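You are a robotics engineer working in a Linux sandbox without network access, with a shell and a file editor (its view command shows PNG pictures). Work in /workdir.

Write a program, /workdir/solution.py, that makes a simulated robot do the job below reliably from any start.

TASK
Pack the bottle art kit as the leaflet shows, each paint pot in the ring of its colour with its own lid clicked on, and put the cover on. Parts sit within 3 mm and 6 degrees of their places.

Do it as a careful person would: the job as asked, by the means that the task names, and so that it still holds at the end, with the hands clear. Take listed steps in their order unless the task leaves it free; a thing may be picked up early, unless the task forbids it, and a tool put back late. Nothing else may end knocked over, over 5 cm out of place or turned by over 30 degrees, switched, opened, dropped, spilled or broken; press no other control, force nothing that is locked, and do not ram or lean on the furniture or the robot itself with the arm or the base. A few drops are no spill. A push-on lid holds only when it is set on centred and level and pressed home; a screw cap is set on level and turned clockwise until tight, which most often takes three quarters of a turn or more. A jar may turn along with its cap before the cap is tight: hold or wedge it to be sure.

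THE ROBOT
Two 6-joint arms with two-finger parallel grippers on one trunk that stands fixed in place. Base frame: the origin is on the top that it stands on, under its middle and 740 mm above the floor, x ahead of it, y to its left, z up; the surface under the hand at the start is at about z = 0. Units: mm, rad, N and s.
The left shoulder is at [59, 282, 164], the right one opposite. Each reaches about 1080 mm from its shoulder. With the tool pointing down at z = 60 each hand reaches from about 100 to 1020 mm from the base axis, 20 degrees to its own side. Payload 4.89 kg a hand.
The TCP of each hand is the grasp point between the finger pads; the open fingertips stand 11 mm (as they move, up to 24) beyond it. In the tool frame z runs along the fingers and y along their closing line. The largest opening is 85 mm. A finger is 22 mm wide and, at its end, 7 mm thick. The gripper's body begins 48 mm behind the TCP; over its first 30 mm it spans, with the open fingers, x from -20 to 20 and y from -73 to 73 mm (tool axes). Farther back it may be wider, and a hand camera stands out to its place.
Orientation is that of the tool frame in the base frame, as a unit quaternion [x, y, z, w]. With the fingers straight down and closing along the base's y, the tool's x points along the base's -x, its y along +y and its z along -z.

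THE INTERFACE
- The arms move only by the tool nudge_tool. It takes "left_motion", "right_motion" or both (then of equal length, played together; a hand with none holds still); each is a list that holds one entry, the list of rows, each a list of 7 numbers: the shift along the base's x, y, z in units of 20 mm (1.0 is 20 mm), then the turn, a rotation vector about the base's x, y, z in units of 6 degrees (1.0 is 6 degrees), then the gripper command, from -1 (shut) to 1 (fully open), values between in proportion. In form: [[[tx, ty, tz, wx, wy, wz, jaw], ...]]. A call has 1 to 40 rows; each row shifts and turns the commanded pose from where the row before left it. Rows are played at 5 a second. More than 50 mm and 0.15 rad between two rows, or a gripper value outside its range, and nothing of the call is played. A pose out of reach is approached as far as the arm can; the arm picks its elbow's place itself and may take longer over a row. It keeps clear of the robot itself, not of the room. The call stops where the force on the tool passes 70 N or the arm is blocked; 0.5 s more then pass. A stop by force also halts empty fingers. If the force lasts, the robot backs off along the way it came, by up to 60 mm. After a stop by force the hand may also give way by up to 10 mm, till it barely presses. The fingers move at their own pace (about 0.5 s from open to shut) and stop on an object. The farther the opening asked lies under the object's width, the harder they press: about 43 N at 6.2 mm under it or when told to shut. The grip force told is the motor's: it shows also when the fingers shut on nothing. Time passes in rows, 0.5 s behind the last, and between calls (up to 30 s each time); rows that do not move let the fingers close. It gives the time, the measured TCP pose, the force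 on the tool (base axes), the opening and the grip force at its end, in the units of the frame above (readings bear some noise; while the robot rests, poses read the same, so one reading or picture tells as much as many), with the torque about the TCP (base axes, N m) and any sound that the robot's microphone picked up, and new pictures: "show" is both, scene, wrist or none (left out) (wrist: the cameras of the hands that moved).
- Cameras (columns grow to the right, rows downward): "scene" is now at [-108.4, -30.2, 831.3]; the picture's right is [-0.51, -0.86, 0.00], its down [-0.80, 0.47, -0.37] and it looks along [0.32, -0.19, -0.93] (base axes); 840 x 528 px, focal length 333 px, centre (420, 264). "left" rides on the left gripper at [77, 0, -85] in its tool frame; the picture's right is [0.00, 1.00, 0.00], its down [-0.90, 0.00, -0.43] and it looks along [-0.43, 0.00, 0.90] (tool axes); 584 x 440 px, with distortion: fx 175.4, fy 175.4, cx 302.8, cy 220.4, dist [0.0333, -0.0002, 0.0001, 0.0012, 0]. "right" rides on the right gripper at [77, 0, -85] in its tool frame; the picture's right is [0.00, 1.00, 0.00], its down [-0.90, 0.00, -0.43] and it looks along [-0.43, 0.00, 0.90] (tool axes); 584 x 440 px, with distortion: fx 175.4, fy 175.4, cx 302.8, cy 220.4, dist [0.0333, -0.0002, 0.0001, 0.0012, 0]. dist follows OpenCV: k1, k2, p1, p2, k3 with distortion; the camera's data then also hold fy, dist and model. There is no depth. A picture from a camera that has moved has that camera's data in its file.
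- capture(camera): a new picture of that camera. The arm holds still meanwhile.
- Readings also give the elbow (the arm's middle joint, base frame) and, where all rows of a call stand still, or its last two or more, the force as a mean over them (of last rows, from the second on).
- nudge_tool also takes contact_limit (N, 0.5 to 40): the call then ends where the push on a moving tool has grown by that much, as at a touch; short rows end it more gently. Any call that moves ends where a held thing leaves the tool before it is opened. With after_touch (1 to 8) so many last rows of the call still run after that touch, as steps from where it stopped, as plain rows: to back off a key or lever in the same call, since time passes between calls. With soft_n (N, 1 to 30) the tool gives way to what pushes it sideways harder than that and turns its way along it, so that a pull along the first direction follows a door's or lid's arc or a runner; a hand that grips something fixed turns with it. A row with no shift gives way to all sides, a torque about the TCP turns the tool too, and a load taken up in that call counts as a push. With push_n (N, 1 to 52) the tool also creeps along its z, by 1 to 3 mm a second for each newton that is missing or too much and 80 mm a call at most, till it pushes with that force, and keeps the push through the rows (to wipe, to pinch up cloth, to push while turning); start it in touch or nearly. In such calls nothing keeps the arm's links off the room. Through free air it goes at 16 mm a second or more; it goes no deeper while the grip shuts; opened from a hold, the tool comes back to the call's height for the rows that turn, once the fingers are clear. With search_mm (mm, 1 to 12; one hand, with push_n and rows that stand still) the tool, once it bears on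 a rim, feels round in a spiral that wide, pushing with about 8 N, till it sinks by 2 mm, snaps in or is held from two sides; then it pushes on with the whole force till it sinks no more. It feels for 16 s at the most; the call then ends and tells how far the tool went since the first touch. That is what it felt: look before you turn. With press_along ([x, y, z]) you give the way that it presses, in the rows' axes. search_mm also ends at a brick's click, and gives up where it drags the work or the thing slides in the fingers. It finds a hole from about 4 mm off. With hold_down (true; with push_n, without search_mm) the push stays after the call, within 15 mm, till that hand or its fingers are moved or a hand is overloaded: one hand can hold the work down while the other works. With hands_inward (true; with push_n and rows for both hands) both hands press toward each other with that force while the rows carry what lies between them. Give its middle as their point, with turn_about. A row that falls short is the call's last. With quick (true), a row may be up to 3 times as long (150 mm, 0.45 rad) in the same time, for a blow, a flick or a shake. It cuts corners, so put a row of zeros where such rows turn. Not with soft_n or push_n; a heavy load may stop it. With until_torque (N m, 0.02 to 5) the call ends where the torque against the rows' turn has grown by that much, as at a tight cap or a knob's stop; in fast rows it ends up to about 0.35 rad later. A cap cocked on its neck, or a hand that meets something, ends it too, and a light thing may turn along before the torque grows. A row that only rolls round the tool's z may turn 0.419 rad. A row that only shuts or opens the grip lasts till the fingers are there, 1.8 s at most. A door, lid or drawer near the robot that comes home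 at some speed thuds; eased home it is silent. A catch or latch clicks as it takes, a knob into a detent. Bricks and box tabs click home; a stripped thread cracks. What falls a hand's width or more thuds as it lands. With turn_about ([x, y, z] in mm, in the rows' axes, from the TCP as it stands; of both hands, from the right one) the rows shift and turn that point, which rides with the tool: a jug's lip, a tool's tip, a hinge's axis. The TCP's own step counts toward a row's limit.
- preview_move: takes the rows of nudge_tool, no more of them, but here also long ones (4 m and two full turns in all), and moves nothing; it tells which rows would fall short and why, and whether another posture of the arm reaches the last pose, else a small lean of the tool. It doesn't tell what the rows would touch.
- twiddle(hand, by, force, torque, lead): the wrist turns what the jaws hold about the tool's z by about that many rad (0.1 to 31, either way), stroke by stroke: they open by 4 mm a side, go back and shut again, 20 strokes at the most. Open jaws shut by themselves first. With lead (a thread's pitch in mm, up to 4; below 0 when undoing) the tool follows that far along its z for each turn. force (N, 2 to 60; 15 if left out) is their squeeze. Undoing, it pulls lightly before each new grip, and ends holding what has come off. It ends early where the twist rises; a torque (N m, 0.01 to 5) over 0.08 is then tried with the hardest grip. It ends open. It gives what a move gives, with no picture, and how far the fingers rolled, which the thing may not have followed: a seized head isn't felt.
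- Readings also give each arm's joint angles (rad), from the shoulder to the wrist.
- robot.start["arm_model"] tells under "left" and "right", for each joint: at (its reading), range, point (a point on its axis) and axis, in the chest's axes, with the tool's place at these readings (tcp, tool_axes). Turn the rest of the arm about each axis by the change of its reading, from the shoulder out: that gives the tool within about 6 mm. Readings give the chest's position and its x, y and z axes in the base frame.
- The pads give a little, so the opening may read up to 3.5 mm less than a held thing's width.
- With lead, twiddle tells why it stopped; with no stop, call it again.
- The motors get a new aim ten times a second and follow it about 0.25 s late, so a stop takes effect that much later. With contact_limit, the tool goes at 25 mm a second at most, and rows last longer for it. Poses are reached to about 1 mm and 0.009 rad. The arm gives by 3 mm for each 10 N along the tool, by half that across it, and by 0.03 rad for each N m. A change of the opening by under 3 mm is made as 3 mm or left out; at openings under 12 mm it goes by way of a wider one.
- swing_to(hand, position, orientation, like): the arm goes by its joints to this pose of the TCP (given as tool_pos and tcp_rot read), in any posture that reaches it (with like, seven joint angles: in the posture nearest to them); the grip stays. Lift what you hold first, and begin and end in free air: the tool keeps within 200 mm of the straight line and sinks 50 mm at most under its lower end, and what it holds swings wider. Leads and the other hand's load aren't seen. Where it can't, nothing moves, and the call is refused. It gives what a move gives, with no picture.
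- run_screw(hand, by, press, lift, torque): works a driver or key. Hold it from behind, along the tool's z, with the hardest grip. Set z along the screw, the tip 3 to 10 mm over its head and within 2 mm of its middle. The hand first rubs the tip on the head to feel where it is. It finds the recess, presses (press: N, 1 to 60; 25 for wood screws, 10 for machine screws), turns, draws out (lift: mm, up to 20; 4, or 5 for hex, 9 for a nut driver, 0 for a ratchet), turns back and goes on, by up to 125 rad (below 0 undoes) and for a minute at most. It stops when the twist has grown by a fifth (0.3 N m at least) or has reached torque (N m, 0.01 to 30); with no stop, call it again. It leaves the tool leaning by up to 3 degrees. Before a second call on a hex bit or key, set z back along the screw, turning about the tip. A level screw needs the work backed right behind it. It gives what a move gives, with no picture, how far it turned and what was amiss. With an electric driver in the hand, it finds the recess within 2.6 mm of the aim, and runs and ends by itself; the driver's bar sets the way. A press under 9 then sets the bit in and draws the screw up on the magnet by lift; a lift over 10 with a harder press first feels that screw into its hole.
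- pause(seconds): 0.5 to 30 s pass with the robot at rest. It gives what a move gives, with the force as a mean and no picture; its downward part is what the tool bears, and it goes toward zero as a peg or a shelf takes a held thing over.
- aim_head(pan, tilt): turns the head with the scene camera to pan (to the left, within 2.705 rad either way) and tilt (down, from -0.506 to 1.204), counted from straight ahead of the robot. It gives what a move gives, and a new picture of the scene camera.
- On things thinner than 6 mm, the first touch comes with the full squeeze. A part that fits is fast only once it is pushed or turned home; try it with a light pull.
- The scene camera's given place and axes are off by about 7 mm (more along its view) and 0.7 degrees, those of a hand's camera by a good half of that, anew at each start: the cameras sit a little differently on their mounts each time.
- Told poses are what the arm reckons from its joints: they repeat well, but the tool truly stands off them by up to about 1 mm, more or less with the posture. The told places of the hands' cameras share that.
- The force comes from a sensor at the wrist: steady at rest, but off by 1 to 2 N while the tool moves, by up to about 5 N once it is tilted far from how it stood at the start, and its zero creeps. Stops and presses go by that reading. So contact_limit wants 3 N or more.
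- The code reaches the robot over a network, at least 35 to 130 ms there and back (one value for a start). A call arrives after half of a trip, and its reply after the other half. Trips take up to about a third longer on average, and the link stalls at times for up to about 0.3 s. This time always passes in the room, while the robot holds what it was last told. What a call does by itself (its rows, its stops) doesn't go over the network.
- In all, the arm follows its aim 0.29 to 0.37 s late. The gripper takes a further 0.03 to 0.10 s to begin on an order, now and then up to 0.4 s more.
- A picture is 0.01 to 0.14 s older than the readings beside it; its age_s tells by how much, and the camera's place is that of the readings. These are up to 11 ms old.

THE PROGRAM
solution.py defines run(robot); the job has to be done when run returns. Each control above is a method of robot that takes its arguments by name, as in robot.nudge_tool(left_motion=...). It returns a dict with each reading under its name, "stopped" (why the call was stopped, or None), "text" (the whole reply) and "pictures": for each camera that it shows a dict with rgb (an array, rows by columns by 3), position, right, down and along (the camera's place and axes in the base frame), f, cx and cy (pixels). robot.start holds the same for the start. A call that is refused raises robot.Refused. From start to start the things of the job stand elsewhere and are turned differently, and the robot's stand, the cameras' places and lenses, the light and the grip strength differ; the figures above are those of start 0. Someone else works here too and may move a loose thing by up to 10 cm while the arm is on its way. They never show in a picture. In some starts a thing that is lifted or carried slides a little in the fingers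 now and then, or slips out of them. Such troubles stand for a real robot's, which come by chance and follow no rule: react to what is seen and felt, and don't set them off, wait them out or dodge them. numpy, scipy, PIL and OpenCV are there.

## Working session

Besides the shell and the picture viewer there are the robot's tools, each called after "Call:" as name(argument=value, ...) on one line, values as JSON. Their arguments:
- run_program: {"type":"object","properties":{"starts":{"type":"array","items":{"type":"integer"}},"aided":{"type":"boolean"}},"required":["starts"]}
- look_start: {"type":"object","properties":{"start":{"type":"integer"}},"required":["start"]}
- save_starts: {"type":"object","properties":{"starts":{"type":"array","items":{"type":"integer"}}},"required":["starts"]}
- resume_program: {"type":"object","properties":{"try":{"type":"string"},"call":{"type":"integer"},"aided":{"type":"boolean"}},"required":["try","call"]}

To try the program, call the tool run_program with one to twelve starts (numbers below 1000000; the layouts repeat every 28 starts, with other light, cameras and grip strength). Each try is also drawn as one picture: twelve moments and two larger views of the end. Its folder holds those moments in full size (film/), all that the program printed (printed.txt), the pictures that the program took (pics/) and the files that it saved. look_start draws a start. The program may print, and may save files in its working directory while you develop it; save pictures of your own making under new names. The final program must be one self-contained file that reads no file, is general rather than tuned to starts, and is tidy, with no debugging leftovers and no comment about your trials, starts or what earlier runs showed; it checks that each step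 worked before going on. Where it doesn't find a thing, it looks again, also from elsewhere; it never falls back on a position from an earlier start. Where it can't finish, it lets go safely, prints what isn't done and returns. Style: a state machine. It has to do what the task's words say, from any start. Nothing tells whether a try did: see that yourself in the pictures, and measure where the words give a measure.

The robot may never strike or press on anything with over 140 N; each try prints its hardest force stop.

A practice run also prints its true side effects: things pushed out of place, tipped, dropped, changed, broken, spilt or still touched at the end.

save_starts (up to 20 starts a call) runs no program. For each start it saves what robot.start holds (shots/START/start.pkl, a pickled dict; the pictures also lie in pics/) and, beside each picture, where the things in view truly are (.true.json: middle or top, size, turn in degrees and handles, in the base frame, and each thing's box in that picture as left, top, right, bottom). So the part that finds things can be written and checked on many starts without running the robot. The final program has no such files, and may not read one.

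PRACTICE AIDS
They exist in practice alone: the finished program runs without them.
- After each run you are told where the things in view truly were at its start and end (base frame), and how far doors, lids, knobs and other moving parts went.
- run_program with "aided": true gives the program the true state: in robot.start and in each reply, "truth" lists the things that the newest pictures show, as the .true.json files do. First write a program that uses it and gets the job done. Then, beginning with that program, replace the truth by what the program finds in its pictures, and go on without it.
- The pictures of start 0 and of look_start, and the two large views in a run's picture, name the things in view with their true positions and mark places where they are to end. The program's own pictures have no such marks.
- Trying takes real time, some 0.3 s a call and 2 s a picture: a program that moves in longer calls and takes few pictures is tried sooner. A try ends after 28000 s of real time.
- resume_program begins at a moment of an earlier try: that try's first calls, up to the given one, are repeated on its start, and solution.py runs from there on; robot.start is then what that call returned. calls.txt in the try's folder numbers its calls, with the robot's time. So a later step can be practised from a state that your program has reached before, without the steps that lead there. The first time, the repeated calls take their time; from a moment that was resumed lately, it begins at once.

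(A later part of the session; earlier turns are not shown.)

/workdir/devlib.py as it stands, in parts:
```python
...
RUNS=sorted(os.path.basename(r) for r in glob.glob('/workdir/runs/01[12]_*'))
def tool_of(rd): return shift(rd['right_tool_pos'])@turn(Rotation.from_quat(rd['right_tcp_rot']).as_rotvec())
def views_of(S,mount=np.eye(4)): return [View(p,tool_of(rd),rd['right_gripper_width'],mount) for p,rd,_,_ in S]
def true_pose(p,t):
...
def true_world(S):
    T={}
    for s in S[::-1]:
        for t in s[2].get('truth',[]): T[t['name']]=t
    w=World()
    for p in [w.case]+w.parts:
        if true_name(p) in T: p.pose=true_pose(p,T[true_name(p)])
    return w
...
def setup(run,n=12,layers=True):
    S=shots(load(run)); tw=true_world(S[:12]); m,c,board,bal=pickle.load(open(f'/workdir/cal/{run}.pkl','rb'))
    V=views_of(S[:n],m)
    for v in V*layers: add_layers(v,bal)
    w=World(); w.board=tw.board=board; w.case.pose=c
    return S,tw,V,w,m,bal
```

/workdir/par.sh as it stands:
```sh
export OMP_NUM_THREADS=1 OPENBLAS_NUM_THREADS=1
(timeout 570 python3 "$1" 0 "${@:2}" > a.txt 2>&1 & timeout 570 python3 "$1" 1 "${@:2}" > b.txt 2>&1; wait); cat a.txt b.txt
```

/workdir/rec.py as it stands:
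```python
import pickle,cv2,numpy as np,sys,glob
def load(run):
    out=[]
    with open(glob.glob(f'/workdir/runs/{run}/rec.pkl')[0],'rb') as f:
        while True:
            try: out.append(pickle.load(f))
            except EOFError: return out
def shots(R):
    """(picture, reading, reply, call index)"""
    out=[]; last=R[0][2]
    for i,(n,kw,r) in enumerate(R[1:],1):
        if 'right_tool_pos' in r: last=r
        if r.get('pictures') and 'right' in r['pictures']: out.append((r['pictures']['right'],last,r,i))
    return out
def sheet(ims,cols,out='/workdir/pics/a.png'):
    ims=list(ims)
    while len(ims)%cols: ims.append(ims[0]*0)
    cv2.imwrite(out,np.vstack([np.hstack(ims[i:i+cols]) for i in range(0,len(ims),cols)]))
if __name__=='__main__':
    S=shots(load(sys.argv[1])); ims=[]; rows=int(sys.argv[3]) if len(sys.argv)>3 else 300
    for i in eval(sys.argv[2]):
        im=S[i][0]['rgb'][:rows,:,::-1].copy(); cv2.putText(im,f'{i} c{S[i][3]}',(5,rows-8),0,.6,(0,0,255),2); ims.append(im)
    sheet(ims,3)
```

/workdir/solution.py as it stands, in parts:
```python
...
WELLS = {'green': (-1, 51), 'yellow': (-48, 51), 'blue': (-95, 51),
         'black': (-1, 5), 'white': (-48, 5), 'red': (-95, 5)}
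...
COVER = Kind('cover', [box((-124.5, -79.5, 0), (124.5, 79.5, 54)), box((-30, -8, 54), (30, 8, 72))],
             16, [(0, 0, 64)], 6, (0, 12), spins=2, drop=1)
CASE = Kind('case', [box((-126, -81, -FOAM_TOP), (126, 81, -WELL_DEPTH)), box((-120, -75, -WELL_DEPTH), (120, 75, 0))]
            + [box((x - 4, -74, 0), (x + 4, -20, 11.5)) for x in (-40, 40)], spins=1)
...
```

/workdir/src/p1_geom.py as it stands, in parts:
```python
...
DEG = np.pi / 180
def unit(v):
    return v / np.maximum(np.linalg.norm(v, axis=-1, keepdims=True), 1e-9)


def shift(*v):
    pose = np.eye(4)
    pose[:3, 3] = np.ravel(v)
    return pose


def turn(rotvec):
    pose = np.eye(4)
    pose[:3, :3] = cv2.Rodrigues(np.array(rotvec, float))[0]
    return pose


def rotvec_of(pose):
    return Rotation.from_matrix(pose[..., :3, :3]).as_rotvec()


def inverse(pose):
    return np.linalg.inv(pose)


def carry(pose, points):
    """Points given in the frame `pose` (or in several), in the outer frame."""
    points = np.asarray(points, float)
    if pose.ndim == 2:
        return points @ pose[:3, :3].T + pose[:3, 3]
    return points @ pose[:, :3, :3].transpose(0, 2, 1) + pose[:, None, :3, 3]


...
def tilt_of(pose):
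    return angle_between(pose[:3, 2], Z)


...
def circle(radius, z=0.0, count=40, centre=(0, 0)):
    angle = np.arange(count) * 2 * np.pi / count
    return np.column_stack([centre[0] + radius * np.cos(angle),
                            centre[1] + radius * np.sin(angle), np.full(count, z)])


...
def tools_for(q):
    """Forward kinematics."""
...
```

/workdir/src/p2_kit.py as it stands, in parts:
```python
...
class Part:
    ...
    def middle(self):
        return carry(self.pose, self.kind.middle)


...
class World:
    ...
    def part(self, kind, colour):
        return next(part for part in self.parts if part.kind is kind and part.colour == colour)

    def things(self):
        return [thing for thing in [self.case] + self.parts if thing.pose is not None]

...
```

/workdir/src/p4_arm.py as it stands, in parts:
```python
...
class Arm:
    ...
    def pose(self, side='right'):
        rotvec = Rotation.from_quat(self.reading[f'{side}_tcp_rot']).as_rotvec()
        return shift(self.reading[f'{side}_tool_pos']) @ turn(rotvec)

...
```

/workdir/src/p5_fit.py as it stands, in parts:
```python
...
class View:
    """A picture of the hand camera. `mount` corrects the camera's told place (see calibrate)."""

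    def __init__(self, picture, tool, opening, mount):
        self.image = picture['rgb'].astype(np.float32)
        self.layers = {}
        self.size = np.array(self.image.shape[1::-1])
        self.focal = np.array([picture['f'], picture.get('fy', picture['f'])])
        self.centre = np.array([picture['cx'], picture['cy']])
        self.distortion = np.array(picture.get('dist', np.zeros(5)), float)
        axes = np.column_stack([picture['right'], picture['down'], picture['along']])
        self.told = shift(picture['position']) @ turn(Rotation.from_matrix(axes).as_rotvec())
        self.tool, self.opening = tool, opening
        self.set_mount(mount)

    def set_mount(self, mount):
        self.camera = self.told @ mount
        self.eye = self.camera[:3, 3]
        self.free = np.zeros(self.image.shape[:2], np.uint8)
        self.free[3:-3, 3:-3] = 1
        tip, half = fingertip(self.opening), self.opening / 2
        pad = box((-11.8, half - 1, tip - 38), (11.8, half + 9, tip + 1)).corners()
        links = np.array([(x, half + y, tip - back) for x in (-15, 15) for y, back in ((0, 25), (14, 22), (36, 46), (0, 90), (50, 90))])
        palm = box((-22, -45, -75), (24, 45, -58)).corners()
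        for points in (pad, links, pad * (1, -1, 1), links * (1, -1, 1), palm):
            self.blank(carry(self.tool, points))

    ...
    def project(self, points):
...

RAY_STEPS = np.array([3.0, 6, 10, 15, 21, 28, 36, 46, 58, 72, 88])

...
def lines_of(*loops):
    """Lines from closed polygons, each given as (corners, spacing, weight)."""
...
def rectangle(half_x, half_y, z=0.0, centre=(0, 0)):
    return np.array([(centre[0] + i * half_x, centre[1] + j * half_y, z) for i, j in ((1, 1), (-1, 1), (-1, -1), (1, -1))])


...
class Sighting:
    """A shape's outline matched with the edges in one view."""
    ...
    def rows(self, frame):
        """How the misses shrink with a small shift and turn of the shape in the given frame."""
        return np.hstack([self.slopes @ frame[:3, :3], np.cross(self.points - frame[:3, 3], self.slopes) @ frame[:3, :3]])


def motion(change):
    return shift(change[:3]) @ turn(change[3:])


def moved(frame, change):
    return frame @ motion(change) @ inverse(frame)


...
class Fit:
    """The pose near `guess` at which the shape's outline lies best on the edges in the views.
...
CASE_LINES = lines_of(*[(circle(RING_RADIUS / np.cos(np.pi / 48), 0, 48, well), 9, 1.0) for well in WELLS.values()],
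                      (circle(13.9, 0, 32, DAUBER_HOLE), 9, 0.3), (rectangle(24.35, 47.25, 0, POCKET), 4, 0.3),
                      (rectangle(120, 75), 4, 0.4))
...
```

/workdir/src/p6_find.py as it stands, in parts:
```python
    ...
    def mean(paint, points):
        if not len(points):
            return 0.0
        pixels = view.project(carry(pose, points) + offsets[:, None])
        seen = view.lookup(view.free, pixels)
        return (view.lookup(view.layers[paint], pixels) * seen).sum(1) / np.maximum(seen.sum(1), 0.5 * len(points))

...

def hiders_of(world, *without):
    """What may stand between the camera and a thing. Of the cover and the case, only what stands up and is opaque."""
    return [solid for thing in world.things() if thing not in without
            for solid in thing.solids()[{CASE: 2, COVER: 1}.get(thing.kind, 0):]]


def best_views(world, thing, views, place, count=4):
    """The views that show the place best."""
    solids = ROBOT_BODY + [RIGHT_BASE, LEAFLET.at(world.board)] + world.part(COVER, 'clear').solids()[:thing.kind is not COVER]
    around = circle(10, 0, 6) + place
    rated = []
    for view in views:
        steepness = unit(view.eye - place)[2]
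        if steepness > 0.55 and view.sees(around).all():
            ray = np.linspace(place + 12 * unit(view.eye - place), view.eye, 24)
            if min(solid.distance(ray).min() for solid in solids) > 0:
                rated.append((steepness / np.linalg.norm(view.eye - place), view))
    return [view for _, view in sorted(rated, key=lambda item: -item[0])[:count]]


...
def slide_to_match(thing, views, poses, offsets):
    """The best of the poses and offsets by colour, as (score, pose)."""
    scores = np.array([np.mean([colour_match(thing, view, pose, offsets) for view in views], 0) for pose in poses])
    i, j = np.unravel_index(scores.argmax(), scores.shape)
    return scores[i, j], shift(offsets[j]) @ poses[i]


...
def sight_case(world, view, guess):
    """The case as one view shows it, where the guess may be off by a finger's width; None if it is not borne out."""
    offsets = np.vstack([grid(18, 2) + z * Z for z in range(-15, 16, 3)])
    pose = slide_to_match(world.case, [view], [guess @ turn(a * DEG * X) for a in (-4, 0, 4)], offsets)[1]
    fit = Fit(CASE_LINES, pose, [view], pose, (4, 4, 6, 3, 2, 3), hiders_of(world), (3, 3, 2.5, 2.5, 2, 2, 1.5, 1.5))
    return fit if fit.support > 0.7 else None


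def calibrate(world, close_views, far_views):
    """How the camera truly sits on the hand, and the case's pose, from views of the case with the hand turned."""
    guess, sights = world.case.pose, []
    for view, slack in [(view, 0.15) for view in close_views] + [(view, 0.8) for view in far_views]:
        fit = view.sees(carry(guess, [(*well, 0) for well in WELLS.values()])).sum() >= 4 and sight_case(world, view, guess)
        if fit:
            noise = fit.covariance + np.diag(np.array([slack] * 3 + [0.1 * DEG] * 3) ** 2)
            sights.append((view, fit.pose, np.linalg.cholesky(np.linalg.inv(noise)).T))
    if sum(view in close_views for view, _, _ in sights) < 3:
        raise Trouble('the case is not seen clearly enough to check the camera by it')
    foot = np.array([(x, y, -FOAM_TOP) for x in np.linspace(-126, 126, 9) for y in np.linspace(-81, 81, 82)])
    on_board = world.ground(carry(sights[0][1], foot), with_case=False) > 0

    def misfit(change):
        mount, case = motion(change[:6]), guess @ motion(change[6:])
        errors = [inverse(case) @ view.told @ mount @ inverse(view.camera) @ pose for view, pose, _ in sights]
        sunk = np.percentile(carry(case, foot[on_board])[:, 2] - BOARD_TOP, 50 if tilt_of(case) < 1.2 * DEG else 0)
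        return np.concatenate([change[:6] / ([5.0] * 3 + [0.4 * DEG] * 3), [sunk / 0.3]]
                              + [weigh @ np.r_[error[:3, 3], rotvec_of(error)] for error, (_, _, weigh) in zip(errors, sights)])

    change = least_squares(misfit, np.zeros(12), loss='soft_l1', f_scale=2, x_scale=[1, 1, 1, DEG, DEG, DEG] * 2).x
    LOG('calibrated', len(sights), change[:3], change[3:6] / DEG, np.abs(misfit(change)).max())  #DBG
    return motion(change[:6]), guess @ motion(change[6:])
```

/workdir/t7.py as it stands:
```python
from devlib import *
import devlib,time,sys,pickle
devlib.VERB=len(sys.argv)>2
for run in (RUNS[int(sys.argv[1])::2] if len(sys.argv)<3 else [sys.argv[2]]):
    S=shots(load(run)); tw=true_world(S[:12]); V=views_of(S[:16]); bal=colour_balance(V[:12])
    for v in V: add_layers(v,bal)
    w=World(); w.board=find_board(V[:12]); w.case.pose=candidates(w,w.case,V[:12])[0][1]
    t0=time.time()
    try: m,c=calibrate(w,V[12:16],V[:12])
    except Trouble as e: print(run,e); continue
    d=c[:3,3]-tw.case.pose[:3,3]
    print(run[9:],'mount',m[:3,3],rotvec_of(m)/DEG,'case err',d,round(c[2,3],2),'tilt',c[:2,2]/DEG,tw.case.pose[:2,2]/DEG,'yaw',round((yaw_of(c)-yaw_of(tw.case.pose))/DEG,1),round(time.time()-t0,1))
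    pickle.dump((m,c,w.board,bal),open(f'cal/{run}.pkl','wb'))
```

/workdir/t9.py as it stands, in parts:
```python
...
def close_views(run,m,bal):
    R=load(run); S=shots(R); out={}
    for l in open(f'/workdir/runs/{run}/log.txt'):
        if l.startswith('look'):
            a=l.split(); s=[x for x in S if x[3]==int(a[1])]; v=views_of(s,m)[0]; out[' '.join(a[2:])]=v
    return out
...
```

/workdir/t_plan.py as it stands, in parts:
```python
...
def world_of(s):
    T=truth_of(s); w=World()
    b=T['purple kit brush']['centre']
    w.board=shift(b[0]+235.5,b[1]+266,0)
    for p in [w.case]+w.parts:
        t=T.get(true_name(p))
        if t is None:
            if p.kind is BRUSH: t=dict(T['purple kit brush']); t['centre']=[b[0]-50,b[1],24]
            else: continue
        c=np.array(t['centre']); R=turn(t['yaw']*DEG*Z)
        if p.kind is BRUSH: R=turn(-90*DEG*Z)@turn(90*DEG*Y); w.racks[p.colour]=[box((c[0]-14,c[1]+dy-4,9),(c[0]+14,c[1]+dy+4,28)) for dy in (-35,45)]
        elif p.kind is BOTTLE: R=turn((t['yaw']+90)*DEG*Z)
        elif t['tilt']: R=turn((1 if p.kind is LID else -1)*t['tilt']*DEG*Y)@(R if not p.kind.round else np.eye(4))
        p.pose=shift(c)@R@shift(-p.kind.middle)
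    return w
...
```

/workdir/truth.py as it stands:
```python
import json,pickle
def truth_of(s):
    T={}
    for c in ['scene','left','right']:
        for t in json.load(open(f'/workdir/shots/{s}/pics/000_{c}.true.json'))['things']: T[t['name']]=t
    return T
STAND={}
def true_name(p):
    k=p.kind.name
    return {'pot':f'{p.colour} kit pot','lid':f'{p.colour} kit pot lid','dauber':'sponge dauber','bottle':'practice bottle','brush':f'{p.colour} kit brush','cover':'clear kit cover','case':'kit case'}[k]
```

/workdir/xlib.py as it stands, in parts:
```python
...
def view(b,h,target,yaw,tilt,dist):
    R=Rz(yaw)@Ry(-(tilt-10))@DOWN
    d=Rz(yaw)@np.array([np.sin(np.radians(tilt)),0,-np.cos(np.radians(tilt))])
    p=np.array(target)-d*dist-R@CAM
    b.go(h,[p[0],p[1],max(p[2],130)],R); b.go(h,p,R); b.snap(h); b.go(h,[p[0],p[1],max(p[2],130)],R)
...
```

```bash
cd /workdir; sed -i 's/p.pose=shift(c)@R@shift(-p.kind.middle)/p.pose=shift(c)@R@shift(-(p.kind.middle if p.kind is not CASE else np.array([0,0,17-FOAM_TOP])))/' t_plan.py; export OMP_NUM_THREADS=1; (python3 t_plan.py "range(0,28,2)" > a.txt & python3 t_plan.py "range(1,28,2)" > b.txt; wait); sort -n a.txt b.txt | cut -c1-330; python3 - <<'E'
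from truth import *
print([(s,*truth_of(s)['kit case']['centre'][:2],truth_of(s)['kit case']['yaw'],truth_of(s)['kit case']['tilt']) for s in range(28)])
from devlib import *
for run in RUNS[4:7]:
    V=views_of(shots(load(run))); M=np.array([inverse(v.tool)@v.told for v in V]); print(M[:,:3,3].mean(0),M[:,:3,3].std(0),rotvec_of(M).std(0))
E
```

```text
0 11s 
1 11s purb l21/16 o18 c5/4 | clear cover: FAIL 24
2 11s purple brush: FAIL 0
3 12s 
4 13s 
5 10s yell l17/12 o18 c10/1
6 16s purple brush: FAIL 0
7 11s 
8 10s 
9 10s 
10 12s blul l18/12 o18 c10/1
11 11s red pot: FAIL 160
12 11s 
13 13s redl l19/12 o18 c5/1 R1
14 12s 
15 9s 
16 11s 
17 12s 
18 9s white pot: FAIL 88
19 21s blue lid: FAIL 0 | whip l60/30 o18 c8/4 R1 | red pot: FAIL 192
20 10s red pot: FAIL 184
21 10s 
22 16s white pot: FAIL 184
23 17s yelp l15/11 o18 c5/2
24 10s 
25 11s yelp l15/15 o18 c5/2
26 10s 
27 11s yelp l15/15 o18 c5/2
[(0, 230.0, -128.0, -1.0, 0), (1, 155.0, -31.0, -89.0, 6), (2, 262.0, -128.0, -90.0, 0), (3, 217.0, -45.0, -8.0, 0), (4, 262.0, -178.0, -90.0, 0), (5, 262.0, -78.0, -90.0, 0), (6, 127.0, -168.0, -2.0, 4), (7, 181.0, -153.0, -180.0, 0), (8, 262.0, 22.0, -90.0, 0), (9, 262.0, -78.0, -90.0, 0), (10, 225.0, -113.0, 173.0, 0), (11, 154.0, -140.0, -177.0, 4), (12, 262.0, -178.0, -90.0, 0), (13, 262.0, -78.0, -90.0, 0), (14, 166.0, -158.0, 88.0, 0), (15, 262.0, -78.0, -90.0, 0), (16, 262.0, -78.0, -90.0, 0), (17, 211.0, -107.0, -90.0, 0), (18, 218.0, -169.0, 180.0, 0), (19, 207.0, -123.0, 177.0, 0), (20, 204.0, -114.0, 90.0, 0), (21, 262.0, -78.0, -90.0, 0), (22, 160.0, -211.0, 7.0, 4), (23, 167.0, -201.0, -8.0, 4), (24, 262.0, -178.0, -90.0, 0), (25, 262.0, -78.0, -90.0, 0), (26, 190.0, -164.0, -1.0, 0), (27, 262.0, -78.0, -90.0, 0)]
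[ 76.86  -0.43 -85.97] [0.48 0.39 0.28] [0. 0. 0.]
[ 77.16  -0.31 -85.61] [0.36 0.42 0.18] [0. 0. 0.]
[ 77.18   0.18 -85.85] [0.35 0.53 0.23] [0. 0. 0.]
```

```bash
cd /workdir; python3 - <<'E'
from devlib import *
R=load('012_start13'); S=shots(R); V=views_of(S)
p=R[0][2]['pictures']['right']; v0=View(p,tool_of(R[0][2]),85,np.eye(4)); M0=inverse(v0.tool)@v0.told; print(M0, {k:v for k,v in p.items() if k!='rgb'})
for v,s in list(zip(V,S))[8:26]:
    T=v.told@inverse(M0); rows=np.array(R[s[3]-1][1]['right_motion'][0])
    print(s[3],'last row',rows[-1,:3]*20,rows[-1,3:6]*6,'pose change',T[:3,3]-v.tool[:3,3],rotvec_of(T@inverse(v.tool))/DEG, s[0].get('age_s'))
print(R[20][2].keys(), R[21][2].keys()); print(R[20][2]['text']); print(R[21][2]['text'][:900])
E
```

```text
[[ -0.    -0.9   -0.43  77.  ]
 [  1.    -0.    -0.     0.5 ]
 [ -0.    -0.43   0.9  -85.5 ]
 [  0.     0.     0.     1.  ]] {'position': array([ 470.8, -123.8,  412.8]), 'right': array([0., 1., 0.]), 'down': array([ 0.9 , -0.  ,  0.43]), 'along': array([ 0.43, -0.  , -0.9 ]), 'f': 175.4, 'cx': 302.8, 'cy': 220.4, 'fy': 175.4, 'dist': array([ 0.03, -0.  ,  0.  ,  0.  ,  0.  ]), 'model': 'radial', 'age_s': 0.022}
19 last row [35.02  9.85  0.05] [-0.06  0.03  0.03] pose change [-0.07 -0.28  0.6 ] [ 0.05  0.11 -0.1 ] 0.034
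21 last row [ -0.07 -35.69  -0.07] [ 0.03 -0.05 -0.07] pose change [-0.11  0.38  0.5 ] [0.01 0.01 0.09] 0.037
23 last row [-34.82   4.9    0.12] [0.06 0.   0.06] pose change [0.13 0.55 0.32] [-0.01  0.14  0.08] 0.019
25 last row [ 17.54 -33.73   0.05] [-0.01  0.03  0.03] pose change [0.01 0.13 0.26] [-0.09 -0.02 -0.05] 0.031
27 last row [  0.    0.  -22.9] [ 0.  0. -0.] pose change [-0.23  1.08  0.35] [ 0.01 -0.02  0.1 ] 0.044
29 last row [-0.07  0.03  0.  ] [-0.    0.03 -7.96] pose change [0.37 0.84 0.57] [ 0.01 -0.09 -0.02] 0.031
31 last row [0.01 0.04 0.  ] [ 0.    0.02 -7.29] pose change [-0.23  0.1   0.31] [0.06 0.02 0.01] 0.018
33 last row [0.02 0.04 0.  ] [-0.01 -0.01 -8.01] pose change [-0.59  0.4   0.27] [0.13 0.01 0.03] 0.04
35 last row [ 0.   0.  -0.4] [-0.  0. -0.] pose change [-0.84  0.58  0.36] [0.07 0.02 0.04] 0.031
37 last row [32.85  6.89  0.  ] [-0.02 -0.08  0.04] pose change [-0.85  0.53  0.57] [ 0.19 -0.01  0.08] 0.014
39 last row [-12.7   36.7   -2.61] [ 0.02  0.   -0.46] pose change [-0.94  0.66  0.27] [0.08 0.02 0.08] 0.039
41 last row [ 32.1  -12.33   0.14] [-0.08  0.03 -1.41] pose change [-0.62  0.34  0.02] [ 0.06 -0.05  0.09] 0.025
43 last row [ 0.    0.   -0.58] [ 0. -0. -0.] pose change [-0.77  0.23 -0.09] [0.06 0.02 0.08] 0.041
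45 last row [37.32 -0.6  -2.08] [-0.01  0.02 -2.78] pose change [-0.56  0.7  -0.06] [ 0.04 -0.04  0.06] 0.014
47 last row [-33.4   -0.97   2.7 ] [0.04 0.04 0.2 ] pose change [-1.07  0.61  0.23] [0.11 0.15 0.1 ] 0.039
49 last row [-35.75  -4.43  -0.02] [-0.1   0.01  2.73] pose change [-0.7   0.44  0.17] [ 0.02 -0.01  0.08] 0.035
51 last row [ 0.    0.   -9.82] [-0. -0. -0.] pose change [-0.92  0.64  0.44] [ 0.06 -0.06  0.1 ] 0.029
53 last row [ 0.    0.   -6.39] [-0. -0.  0.] pose change [-0.32  0.11  0.62] [0.05 0.03 0.02] 0.028
dict_keys(['stopped', 'text', 'clock', 'left_tool_pos', 'left_tcp_rot', 'left_ft_force', 'left_wrist_torque', 'left_gripper_width', 'left_finger_force', 'left_joint angles', 'left_elbow', 'right_tool_pos', 'right_tcp_rot', 'right_ft_force', 'right_wrist_torque', 'right_gripper_width', 'right_finger_force', 'right_joint angles', 'right_elbow', "right joints allow a turn about the tool's z of", 'chest position', 'chest axes', 'head pan, tilt', 'truth', 'pictures']) dict_keys(['stopped', 'text', 'taken', 'truth', 'pictures'])
clock: 28.0
left_tool_pos: [-74.2, 186.0, 715.0]
left_tcp_rot: [0.706, 0.708, 0.001, -0.001]
left_ft_force: [0.8, -0.2, -1.1]
left_wrist_torque: [0.04, 0.12, 0.0]
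left_gripper_width: 85.2
left_finger_force: 0.0
left_joint angles: [1.571, 0.0, 0.0, 0.351, 0.349, 1.571, 0.002]
left_elbow: [52.9, 420.0, 589.0]
right_tool_pos: [326.3, -149.6, 169.5]
right_tcp_rot: [0.002, 1.0, -0.002, 0.0]
right_ft_force: [-0.1, 0.2, 0.0]
right_wrist_torque: [-0.04, 0.0, -0.02]
right_gripper_width: 85.2
right_finger_force: 0.2
right_joint angles: [0.435, -0.236, 0.0, 2.243, 2.005, 1.574, 0.438]
right_elbow: [-32.9, -455.8, 576.9]
right joints allow a turn about the tool's z of: [2.618, -3.491]
chest position: [0.2, 0.0, 164.0]
chest axes: [[1.0, -0.0001, 0.0], [0.0001, 1.0, 0.0], [0.0, 0.0, 1.0]]
head pan, tilt: [-0.058, 1.114]
taken
```

```bash
cd /workdir; python3 - <<'E'
from devlib import *
for run in ['012_start13','012_start4']:
    R=load(run); cmd=tool_of(R[0][2]); M0=shift(77,0,-85); out=[]; rd=R[0][2]
    for i,(n,kw,r) in enumerate(R[1:],1):
        if 'right_motion' in kw:
            for row in np.array(kw['right_motion'][0]):
                cmd=shift(cmd[:3,3]+20*row[:3])@turn(row[3:6]*6*DEG)@shift(-cmd[:3,3])@cmd
            rd=r
            if run.endswith('13') and i>70 and i<86: print(i,'exp reading-cmd',tool_of(r)[:3,3]-cmd[:3,3])
        if n=='capture':
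            v=View(r['pictures']['right'],tool_of(rd),85,np.eye(4)); q=np.array(rd['right_joint angles'])[[0,1,3,4,5,6]]
            c=cmd@M0
            out.append(np.r_[v.told[:3,3]-c[:3,3],(v.tool@M0)[:3,3]-c[:3,3],(tools_for(q[None])[0]@M0)[:3,3]-c[:3,3]])
    print(run,'camera-cmd | reading-cmd | fk-cmd'); print(np.array(out)[::2 if run.endswith('4') else 1][:24])
E
```

```text
71 exp reading-cmd [-3.7  -2.17 -0.04]
72 exp reading-cmd [-3.38 -2.76 -0.24]
73 exp reading-cmd [-3.09 -2.35 -0.64]
74 exp reading-cmd [-3.29 -2.65 -0.34]
75 exp reading-cmd [-3.29 -3.04 -0.14]
76 exp reading-cmd [-3.18 -2.79 -0.24]
77 exp reading-cmd [-3.48 -2.79 -0.74]
78 exp reading-cmd [-3.41 -2.97 -0.24]
79 exp reading-cmd [-3.37 -2.62 -0.14]
80 exp reading-cmd [-3.77 -2.72 -0.14]
81 exp reading-cmd [-2.97 -2.92 -0.54]
82 exp reading-cmd [-3.19 -2.06 -0.54]
83 exp reading-cmd [-3.19 -2.46 -0.34]
84 exp reading-cmd [-3.19 -2.71 -0.14]
85 exp reading-cmd [-3.08 -2.59 -0.24]
012_start13 camera-cmd | reading-cmd | fk-cmd
[[ 0.1  -0.4   1.5   0.2  -1.27  0.6   0.01 -1.38  0.88]
 [-0.3   1.1   1.   -0.5   0.64  0.4  -0.13  0.92  0.41]
 [-0.9   1.04  0.6  -0.7   0.58 -0.1  -0.6   0.6  -0.17]
 [-1.3   1.28  0.6  -1.    1.03  0.1  -0.78  0.9   0.2 ]
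 [-1.2   0.73  0.3  -0.87  0.08 -0.35 -0.61  0.08 -0.9 ]
 [-0.27 -0.12  1.44 -0.03 -0.75  0.75 -0.26 -0.47  0.29]
 [-0.73 -0.55  1.25 -0.84 -1.22 -0.21 -0.43 -1.15 -0.58]
 [-1.04 -0.12  0.39 -1.11 -0.8  -0.56 -1.12 -0.54 -0.02]
 [-0.01 -1.01  1.64 -0.1  -1.28  0.4  -0.44 -1.12  0.29]
 [-0.9   0.52  0.9  -0.8  -0.23 -0.1  -0.87 -0.13 -0.17]
 [-1.1   0.67  0.2  -1.44 -0.29 -0.81 -1.14  0.01 -0.59]
 [-0.94 -0.19  1.19 -0.93 -1.02  0.45 -0.64 -0.99  0.63]
 [-0.92  0.07  0.55 -0.54 -0.65 -0.32 -0.34 -0.72 -0.08]
 [-0.79 -0.29  0.68 -0.49 -1.19 -0.36 -0.81 -0.76 -0.26]
 [-1.02 -0.84  0.34 -0.81 -1.33 -0.5  -0.38 -0.96 -0.15]
 [-1.2  -1.09  0.7  -1.06 -1.38 -0.24 -1.15 -1.36 -0.49]
 [-1.55 -1.21  0.96 -1.17 -1.77 -0.   -1.27 -1.46  0.5 ]
 [-0.48 -1.32  1.    0.01 -1.66 -0.32 -0.1  -1.67 -0.1 ]
 [-2.17 -1.52  0.46 -1.65 -2.1  -0.42 -1.39 -1.86  0.45]
 [-0.92 -1.19  0.66 -0.6  -1.46  0.06 -0.17 -1.5  -0.56]
 [-0.53 -1.35  1.04 -0.19 -1.53  0.54  0.49 -1.43  0.49]
 [-1.27 -0.89  0.06 -1.06 -1.48 -0.45 -1.15 -1.38 -1.4 ]
 [-1.82 -1.95  1.03 -1.33 -2.36  0.18 -1.94 -2.    1.2 ]
 [-1.65 -1.8   0.56 -1.33 -2.25 -0.13 -1.73 -2.15 -0.19]]
012_start4 camera-cmd | reading-cmd | fk-cmd
[[ 0.1  -1.5   1.7  -0.07 -0.62  0.15 -0.18 -0.25  0.18]
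 [-0.06 -0.82  0.91 -0.37  0.11 -0.25 -0.29  0.37 -0.43]
 [ 0.   -0.94  1.4  -0.03  0.05  0.36  0.13 -0.08  1.18]
 [-0.11 -1.58  0.84 -0.24 -0.46 -0.9  -1.05 -0.77 -0.28]
 [ 0.23 -1.16  1.45  0.57 -0.08  0.06  0.08  0.1   0.76]
 [-0.86 -1.64  1.21 -1.07 -0.74 -0.22 -1.18 -0.74 -0.51]
 [-0.12 -0.45  2.46 -0.11  0.8   1.2   0.06  0.33  0.74]
 [-0.66 -0.09  1.68 -0.64  1.02  0.32 -0.78  0.84 -0.07]
 [ 0.34  0.83  1.92  0.17  1.94  0.21  0.52  1.56  0.32]
 [ 0.55  0.08  1.93  0.55  1.69  0.1   0.89  1.6  -0.29]
 [ 0.67  0.53  1.44  0.8   1.83  0.03  1.66  1.55  1.  ]
 [ 0.08 -0.16  2.1   0.1   0.43  0.57  0.06  0.28  1.  ]
 [-0.76  0.4   1.48 -0.91  1.4   0.1  -1.    1.02 -0.85]
 [-1.21  0.67  1.07 -1.06  1.82 -0.5  -1.26  1.15 -1.05]
 [-0.24  0.19  0.13 -0.06  1.28 -1.25 -0.27  1.43 -1.28]
 [-0.22 -0.13  0.1   0.05  0.45 -1.3   0.28  0.38 -0.75]
 [-0.57  0.79  0.82 -0.56  1.5  -0.6  -0.74  1.55 -0.79]]
```

```bash
cd /workdir; python3 - <<'E'
from devlib import *
rows=[];rhs=[];E=[]
for k,run in enumerate(RUNS):
    S=shots(load(run)); V=views_of(S)
    for v in V:
        A=np.zeros((3,3+3*len(RUNS))); A[:,:3]=v.tool[:3,:3]; A[:,3+3*k:6+3*k]=np.eye(3); rows.append(A); rhs.append(v.told[:3,3]-v.tool[:3,3])
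    E.append(pickle.load(open(f'cal/{run}.pkl','rb'))[1][:3,3]-true_world(S[:12]).case.pose[:3,3])
A,b=np.vstack(rows),np.concatenate(rhs); x=np.linalg.lstsq(A,b,rcond=None)[0]
print('nominal',x[:3],'res',(b-A@x).reshape(-1,3).std(0)); B=x[3:].reshape(-1,3); E=np.array(E)
print(np.c_[B,E[:,:2],E[:,:2]-B[:,:2]]); print(B.mean(0),B.std(0),E.std(0),(E-B).std(0))
M=np.array([rotvec_of(inverse(v.tool)@v.told) for v in V]); print(np.round(M.mean(0),4).tolist(),M.std(0)/DEG, (turn(M.mean(0))[:3,:3]).round(4).tolist())
E
```

```text
nominal [ 76.86   0.   -84.69] res [0.22 0.22 0.2 ]
[[ 0.72  0.63  1.88  0.46  0.39 -0.26 -0.24]
 [-0.09  0.73  1.56  0.39 -0.13  0.48 -0.86]
 [ 0.25  0.99  1.84  0.16  0.91 -0.09 -0.07]
 [ 0.44 -0.85  1.69  0.22 -1.   -0.22 -0.15]
 [-0.45 -0.5   1.3  -0.38 -0.41  0.07  0.09]
 [-0.17 -0.37  0.92  0.26 -0.2   0.43  0.17]
 [-0.29  0.61  1.17  0.77  0.68  1.06  0.08]
 [ 0.15 -0.63  1.2   0.   -0.58 -0.15  0.06]
 [ 0.38  0.9   1.87  0.29  0.4  -0.1  -0.5 ]
 [ 0.46 -0.54  1.41  0.77 -0.65  0.31 -0.11]
 [-0.08 -0.86  1.65 -0.44 -0.7  -0.35  0.17]
 [ 0.57 -0.43  1.25  0.44 -0.49 -0.13 -0.06]
 [-0.03 -0.95  1.72  0.27 -0.85  0.3   0.1 ]
 [ 0.12 -0.99  1.85 -0.55 -0.86 -0.67  0.12]
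 [-0.82  0.47  1.71 -0.75  0.47  0.07 -0.  ]
 [-0.69 -0.38  1.54 -0.76 -0.36 -0.07  0.03]]
[ 0.03 -0.14  1.54] [0.43 0.7  0.29] [0.48 0.58 0.28] [0.39 0.26 0.49]
[-0.3478, -0.3487, 1.5437] [0.1  0.08 0.05] [[-0.0012, -0.9031, -0.4295], [1.0, -0.001, -0.0008], [0.0003, -0.4295, 0.9031]]
```

```bash
cd /workdir; cat > t14.py <<'E'
from devlib import *
s=0.4295; c=np.sqrt(1-s*s)
NOM=np.array([[0,-c,-s,76.9],[1,0,0,0],[0,-s,c,-84.7],[0,0,0,1]])
D=[];RES={k:[] for k in 'abc'}
for run in RUNS:
    S,tw,V,w,m,bal=setup(run,18,False); V=V[12:18]
    D+=list((lambda d:d-d.mean(0))(np.array([(v.told@inverse(NOM))[:3,3]-v.tool[:3,3] for v in V])))
    P=[inverse(v.camera)@Fit(CASE_LINES,w.case.pose,[v],w.case.pose,(4,4,6,3,2,3),hiders_of(w)).pose for v in V]
    mk=np.array([(*x,0) for x in WELLS.values()],float)
    for k in 'abc':
        if k=='a': C=[v.told for v in V]
        if k=='b': C=[v.tool@NOM for v in V]
        if k=='c': C=[shift(v.tool[:3,3]-(v.told@inverse(NOM))[:3,3])@v.told for v in V]
        f=lambda x:np.array([carry(cam@m@motion(x)@p,mk) for cam,p in zip(C,P)])
        r=least_squares(lambda x:np.r_[(f(x)-f(x).mean(0)).ravel(),x*[.01,.01,.01,1,1,1]],np.zeros(6))
        e=f(r.x).mean(1); RES[k]+=list(e-e.mean(0))
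print(np.std(D,0),{k:np.std(v,0) for k,v in RES.items()})
print(S[3][0]['right'].tolist(),S[13][0]['right'].tolist(),S[13][0]['position'].tolist())
E
python3 t14.py
```

```text
[0.19 0.21 0.14] {'a': array([0.1 , 0.09, 0.12]), 'b': array([0.1 , 0.07, 0.1 ]), 'c': array([0.09, 0.07, 0.1 ])}
[0.002, 1.0, 0.0066] [-0.9332, 0.3595, 0.0013] [192.2, -250.0, 211.4]
```

```bash
cd /workdir; python3 - <<'E'
s=open('src/p5_fit.py').read()
s=s.replace('''"""A picture of the hand camera. `mount` corrects the camera's told place (see calibrate)."""''','''"""A picture of the hand camera; `mount` is the camera's pose in the tool frame."""''')
s=s.replace("""        axes = np.column_stack([picture['right'], picture['down'], picture['along']])
        self.told = shift(picture['position']) @ turn(Rotation.from_matrix(axes).as_rotvec())
""","")
s=s.replace("self.camera = self.told @ mount","self.camera = self.tool @ mount")
s=s.replace('''RAY_STEPS = np.array''','''def told_mount(picture, tool):
    axes = np.column_stack([picture['right'], picture['down'], picture['along']])
    return inverse(tool) @ shift(picture['position']) @ turn(Rotation.from_matrix(axes).as_rotvec())


RAY_STEPS = np.array''')
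open('src/p5_fit.py','w').write(s)
s=open('src/p6_find.py').read()
s=s.replace("def calibrate(world, close_views, far_views):","def calibrate(world, told, close_views, far_views):")
s=s.replace("mount, case = motion(change[:6]), guess @ motion(change[6:])","mount, case = told @ motion(change[:6]), guess @ motion(change[6:])")
s=s.replace("inverse(case) @ view.told @ mount","inverse(case) @ view.tool @ mount")
s=s.replace("return motion(change[:6]), guess @ motion(change[6:])","return told @ motion(change[:6]), guess @ motion(change[6:])")
s=s.replace("""    pose = slide_to_match(world.case, [view], [guess @ turn(a * DEG * X) for a in (-4, 0, 4)], offsets)[1]
    fit = Fit(CASE_LINES, pose, [view], pose, (4, 4, 6, 3, 2, 3), hiders_of(world), (3, 3, 2.5, 2.5, 2, 2, 1.5, 1.5))
""","""    rocked = [moved(shift(guess[:3, 3]), np.r_[0, 0, 0, 0, angle * DEG, 0]) @ guess for angle in (-4, 0, 4)]
    pose = slide_to_match(world.case, [view], rocked, offsets)[1]
    fit = Fit(CASE_LINES, pose, [view], pose, (4, 4, 6, 3, 3, 3), hiders_of(world, world.case), (3, 3, 2.5, 2.5, 2, 2, 1.5, 1.5))
""")
a=s.index('def hiders_of'); b=s.index('def best_views')
s=s[:a]+'''def hiders_of(world, seen):
    """What may stand between the camera and a thing. The cover is clear but for its handle, and the case's cradles hide its foam."""
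    solids = [solid for thing in world.things() if thing is not seen for solid in thing.solids()[thing.kind is COVER:]]
    return solids + (seen.solids()[2:] if seen.kind is CASE else [])


'''+s[b:]
open('src/p6_find.py','w').write(s)
s=open('devlib.py').read()
s=s.replace("def views_of(S,mount=np.eye(4))","_r=load('011_start0')[0][2]; TOLD=told_mount(_r['pictures']['right'],tool_of(_r))\ndef views_of(S,mount=TOLD)")
open('devlib.py','w').write(s)
s=open('t7.py').read()
s=s.replace("calibrate(w,V","calibrate(w,TOLD,V").replace("m[:3,3],rotvec_of(m)/DEG","m[:3,3],rotvec_of(inverse(TOLD)@m)/DEG")
open('t7.py','w').write(s)
E
bash par.sh t7.py | cut -c1-150
cat > t12.py <<'E'
from t9 import *
ims=[]
for run in ['012_start10','012_start13','012_start22']:
    S,tw,V,w,m,bal=setup(run); t=tw.part(COVER,'clear'); C=close_views(run,m,bal)
    L=lines_of((rectangle(124.5,79.5,54),6,1),(rectangle(124.5,79.5,0),6,1))
    for v in [C['clear cover']]+sorted(V,key=lambda x:-unit(x.eye-t.middle())[2])[:1]:
        im=cv2.resize((v.image[:290,:,::-1]*1.3).clip(0,255).astype(np.uint8),None,fx=1.5,fy=1.5,interpolation=cv2.INTER_CUBIC)
        for p in v.project(carry(t.pose,L.points[::2])): cv2.circle(im,tuple(np.round((p+.5)*1.5-.5).astype(int)),1,(0,0,255),-1)
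        ims.append(im)
sheet(ims,2)
E
python3 t12.py
```

```text
0 mount [ 81.12   1.82 -92.06] [-0.5   0.12  0.13] case err [-0.27 -0.16  0.1 ] 30.1 tilt [ 0.13 -0.  ] [0. 0.] yaw 0.2 2.1
19 mount [ 78.29   1.35 -80.96] [ 0.   -0.02 -0.18] case err [-0.08  0.09 -0.08] 29.92 tilt [-0.11 -0.01] [0. 0.] yaw -0.4 2.2
10 mount [ 78.12   2.42 -89.23] [-0.19  0.76  0.1 ] case err [ 0.14  0.06 -0.06] 29.94 tilt [-0.08 -0.  ] [0. 0.] yaw -0.2 2.2
13 mount [ 73.04  -1.43 -82.21] [ 0.2  -0.01 -0.48] case err [ 0.95 -0.06  0.02] 30.02 tilt [-0.07 -0.01] [0. 0.] yaw -0.1 2.0
18 mount [ 82.62  -2.69 -87.44] [-0.05  0.19  0.41] case err [ 0.04 -0.48 -0.08] 29.92 tilt [-0.09  0.11] [0. 0.] yaw -0.2 2.2
23 mount [ 73.07   1.95 -83.31] [ 0.32 -0.17 -0.43] case err [-0.01 -0.05  0.38] 30.37 tilt [-4.03 -0.09] [-4.  0.] yaw 0.2 1.4
4 mount [ 73.97   1.48 -73.99] [-0.3   0.04 -0.43] case err [0.14 0.09 0.03] 30.03 tilt [ 0.03 -0.  ] [0. 0.] yaw -0.1 2.3
6 mount [ 72.82   3.   -81.29] [0.16 0.29 0.24] case err [0.24 0.09 0.14] 28.13 tilt [-3.51  0.04] [-4.  0.] yaw 0.5 1.5
1 mount [ 77.2    2.14 -85.67] [-0.14  0.17  0.49] case err [ 0.28 -0.96 -0.18] 28.8 tilt [-5.93  0.04] [-5.99  0.  ] yaw 0.1 2.1
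8 mount [ 75.31  -0.63 -79.26] [-0.05 -0.01  0.02] case err [-0.03 -0.07  0.02] 30.02 tilt [-0.   -0.08] [0. 0.] yaw -0.1 2.0
11 mount [ 70.2    2.38 -83.04] [-0.08  0.37  0.11] case err [-0.09  0.14  1.1 ] 30.09 tilt [-3.88 -0.02] [-4.  0.] yaw -0.4 1.7
14 mount [ 79.36   4.69 -89.66] [-0.11 -0.28  0.15] case err [-0.16  0.29  0.06] 30.06 tilt [ 0.1 -0.1] [0. 0.] yaw -0.3 1.4
22 mount [ 75.21   2.91 -83.71] [0.01 0.09 0.24] case err [ 0.72  0.26 -0.19] 29.8 tilt [-3.89 -0.12] [-4.  0.] yaw -0.2 1.5
25 mount [ 73.71   3.39 -83.65] [-0.49  0.31 -0.13] case err [ 0.   -0.02  0.  ] 30.0 tilt [-0.03  0.02] [0. 0.] yaw 0.0 2.0
5 mount [ 78.32  -4.44 -93.12] [ 0.02  0.38 -0.02] case err [-0.52  0.16 -0.02] 29.98 tilt [ 0.04 -0.03] [0. 0.] yaw 0.0 1.9
7 mount [ 74.64  -2.27 -90.83] [-0.22 -0.19  0.24] case err [ 0.18  0.07 -0.05] 29.95 tilt [-0.03 -0.05] [0. 0.] yaw 0.0 2.1
```

View /workdir/pics/a.png

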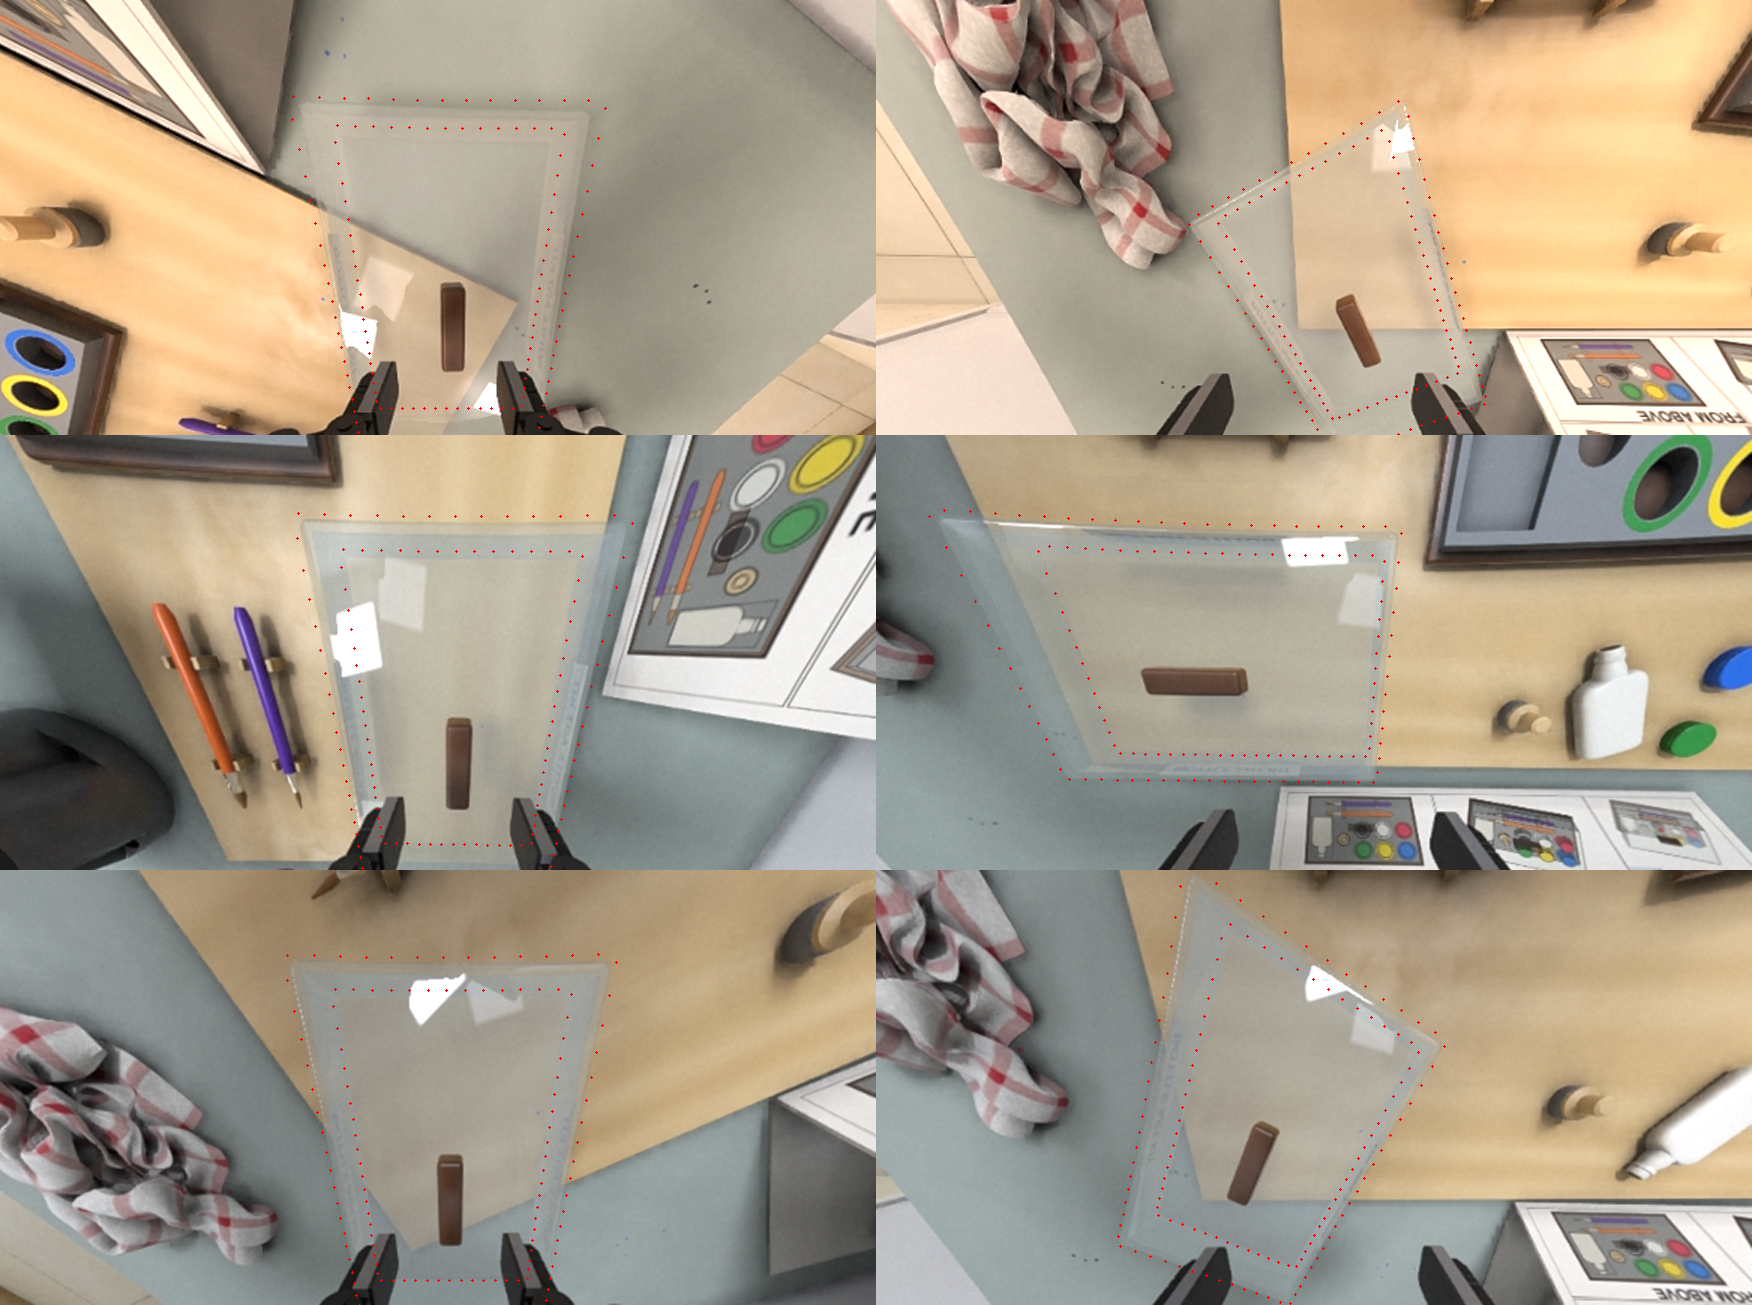

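```bash
cd /workdir; cat > t12.py <<'E'
from t9 import *
D=[]
for run in RUNS[4:]:
    S,tw,V,w,m,bal=setup(run,12,False); t=tw.part(COVER,'clear'); C=close_views(run,m,bal)
    if tilt_of(t.pose)>.01: continue
    vs=[C['clear cover']]+sorted(V,key=lambda x:-unit(x.eye-t.middle())[2])[:3]
    f=Fit(COVER.mesh,t.pose,vs,shift(carry(t.pose,(0,0,63))),(2,2,.01,.01,.01,2)); D+=[(v,f.pose) for v in vs]
def sup(hx,hy,z):
    L=lines_of((rectangle(hx,hy,z),6,1)); a=b=0
    for v,P in D:
        s=Sighting(v,L,P,2); a+=(s.trust*np.exp(-(s.misses/.6)**2)).sum(); b+=s.weights.sum()
    return a/b
for z in (48,49,50,51,52,53,54): print(z,np.array([sup(124.5-d,79.5-d,z) for d in (-1,0,1,2,3,4,5)]))
for z in (-1,0,1,2): print(z,np.array([sup(124.5-d,79.5-d,z) for d in (-1,0,1,2,3,4,5)]))
L=lines_of((rectangle(123.5,78.5,51),6,1)); print(np.percentile(np.concatenate([Sighting(v,L,P,2).contrast for v,P in D]),[10,25,50,75,90]))
E
python3 t12.py; grep -h -o "heard: [a-z ,]*" runs/00*/calls.txt runs/00*/printed.txt | sort | uniq -c; python3 - <<'E'
import pickle,glob
for f in glob.glob('/workdir/runs/00[789]*/log.pkl'):
    L=pickle.load(open(f,'rb')); print(f,type(L),len(L))
E
head -c 2500 runs/008_start2/printed.txt
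```

```text
48 [0.18 0.24 0.2  0.18 0.17 0.22 0.16]
49 [0.14 0.26 0.26 0.15 0.17 0.17 0.17]
50 [0.13 0.28 0.3  0.15 0.15 0.15 0.17]
51 [0.09 0.25 0.31 0.2  0.13 0.16 0.16]
52 [0.1  0.16 0.28 0.28 0.14 0.15 0.16]
53 [0.11 0.12 0.2  0.3  0.21 0.13 0.16]
54 [0.11 0.1  0.16 0.25 0.24 0.16 0.16]
-1 [0.07 0.12 0.14 0.12 0.14 0.1  0.08]
0 [0.08 0.12 0.11 0.1  0.15 0.12 0.09]
1 [0.09 0.12 0.09 0.08 0.14 0.15 0.1 ]
2 [0.1  0.11 0.07 0.08 0.11 0.16 0.12]
[ 4.97  7.73 11.45 16.98 26.27]
/workdir/runs/007_start2/log.pkl <class 'list'> 17
/workdir/runs/009_start2/log.pkl <class 'list'> 22
/workdir/runs/008_start2/log.pkl <class 'list'> 12
```

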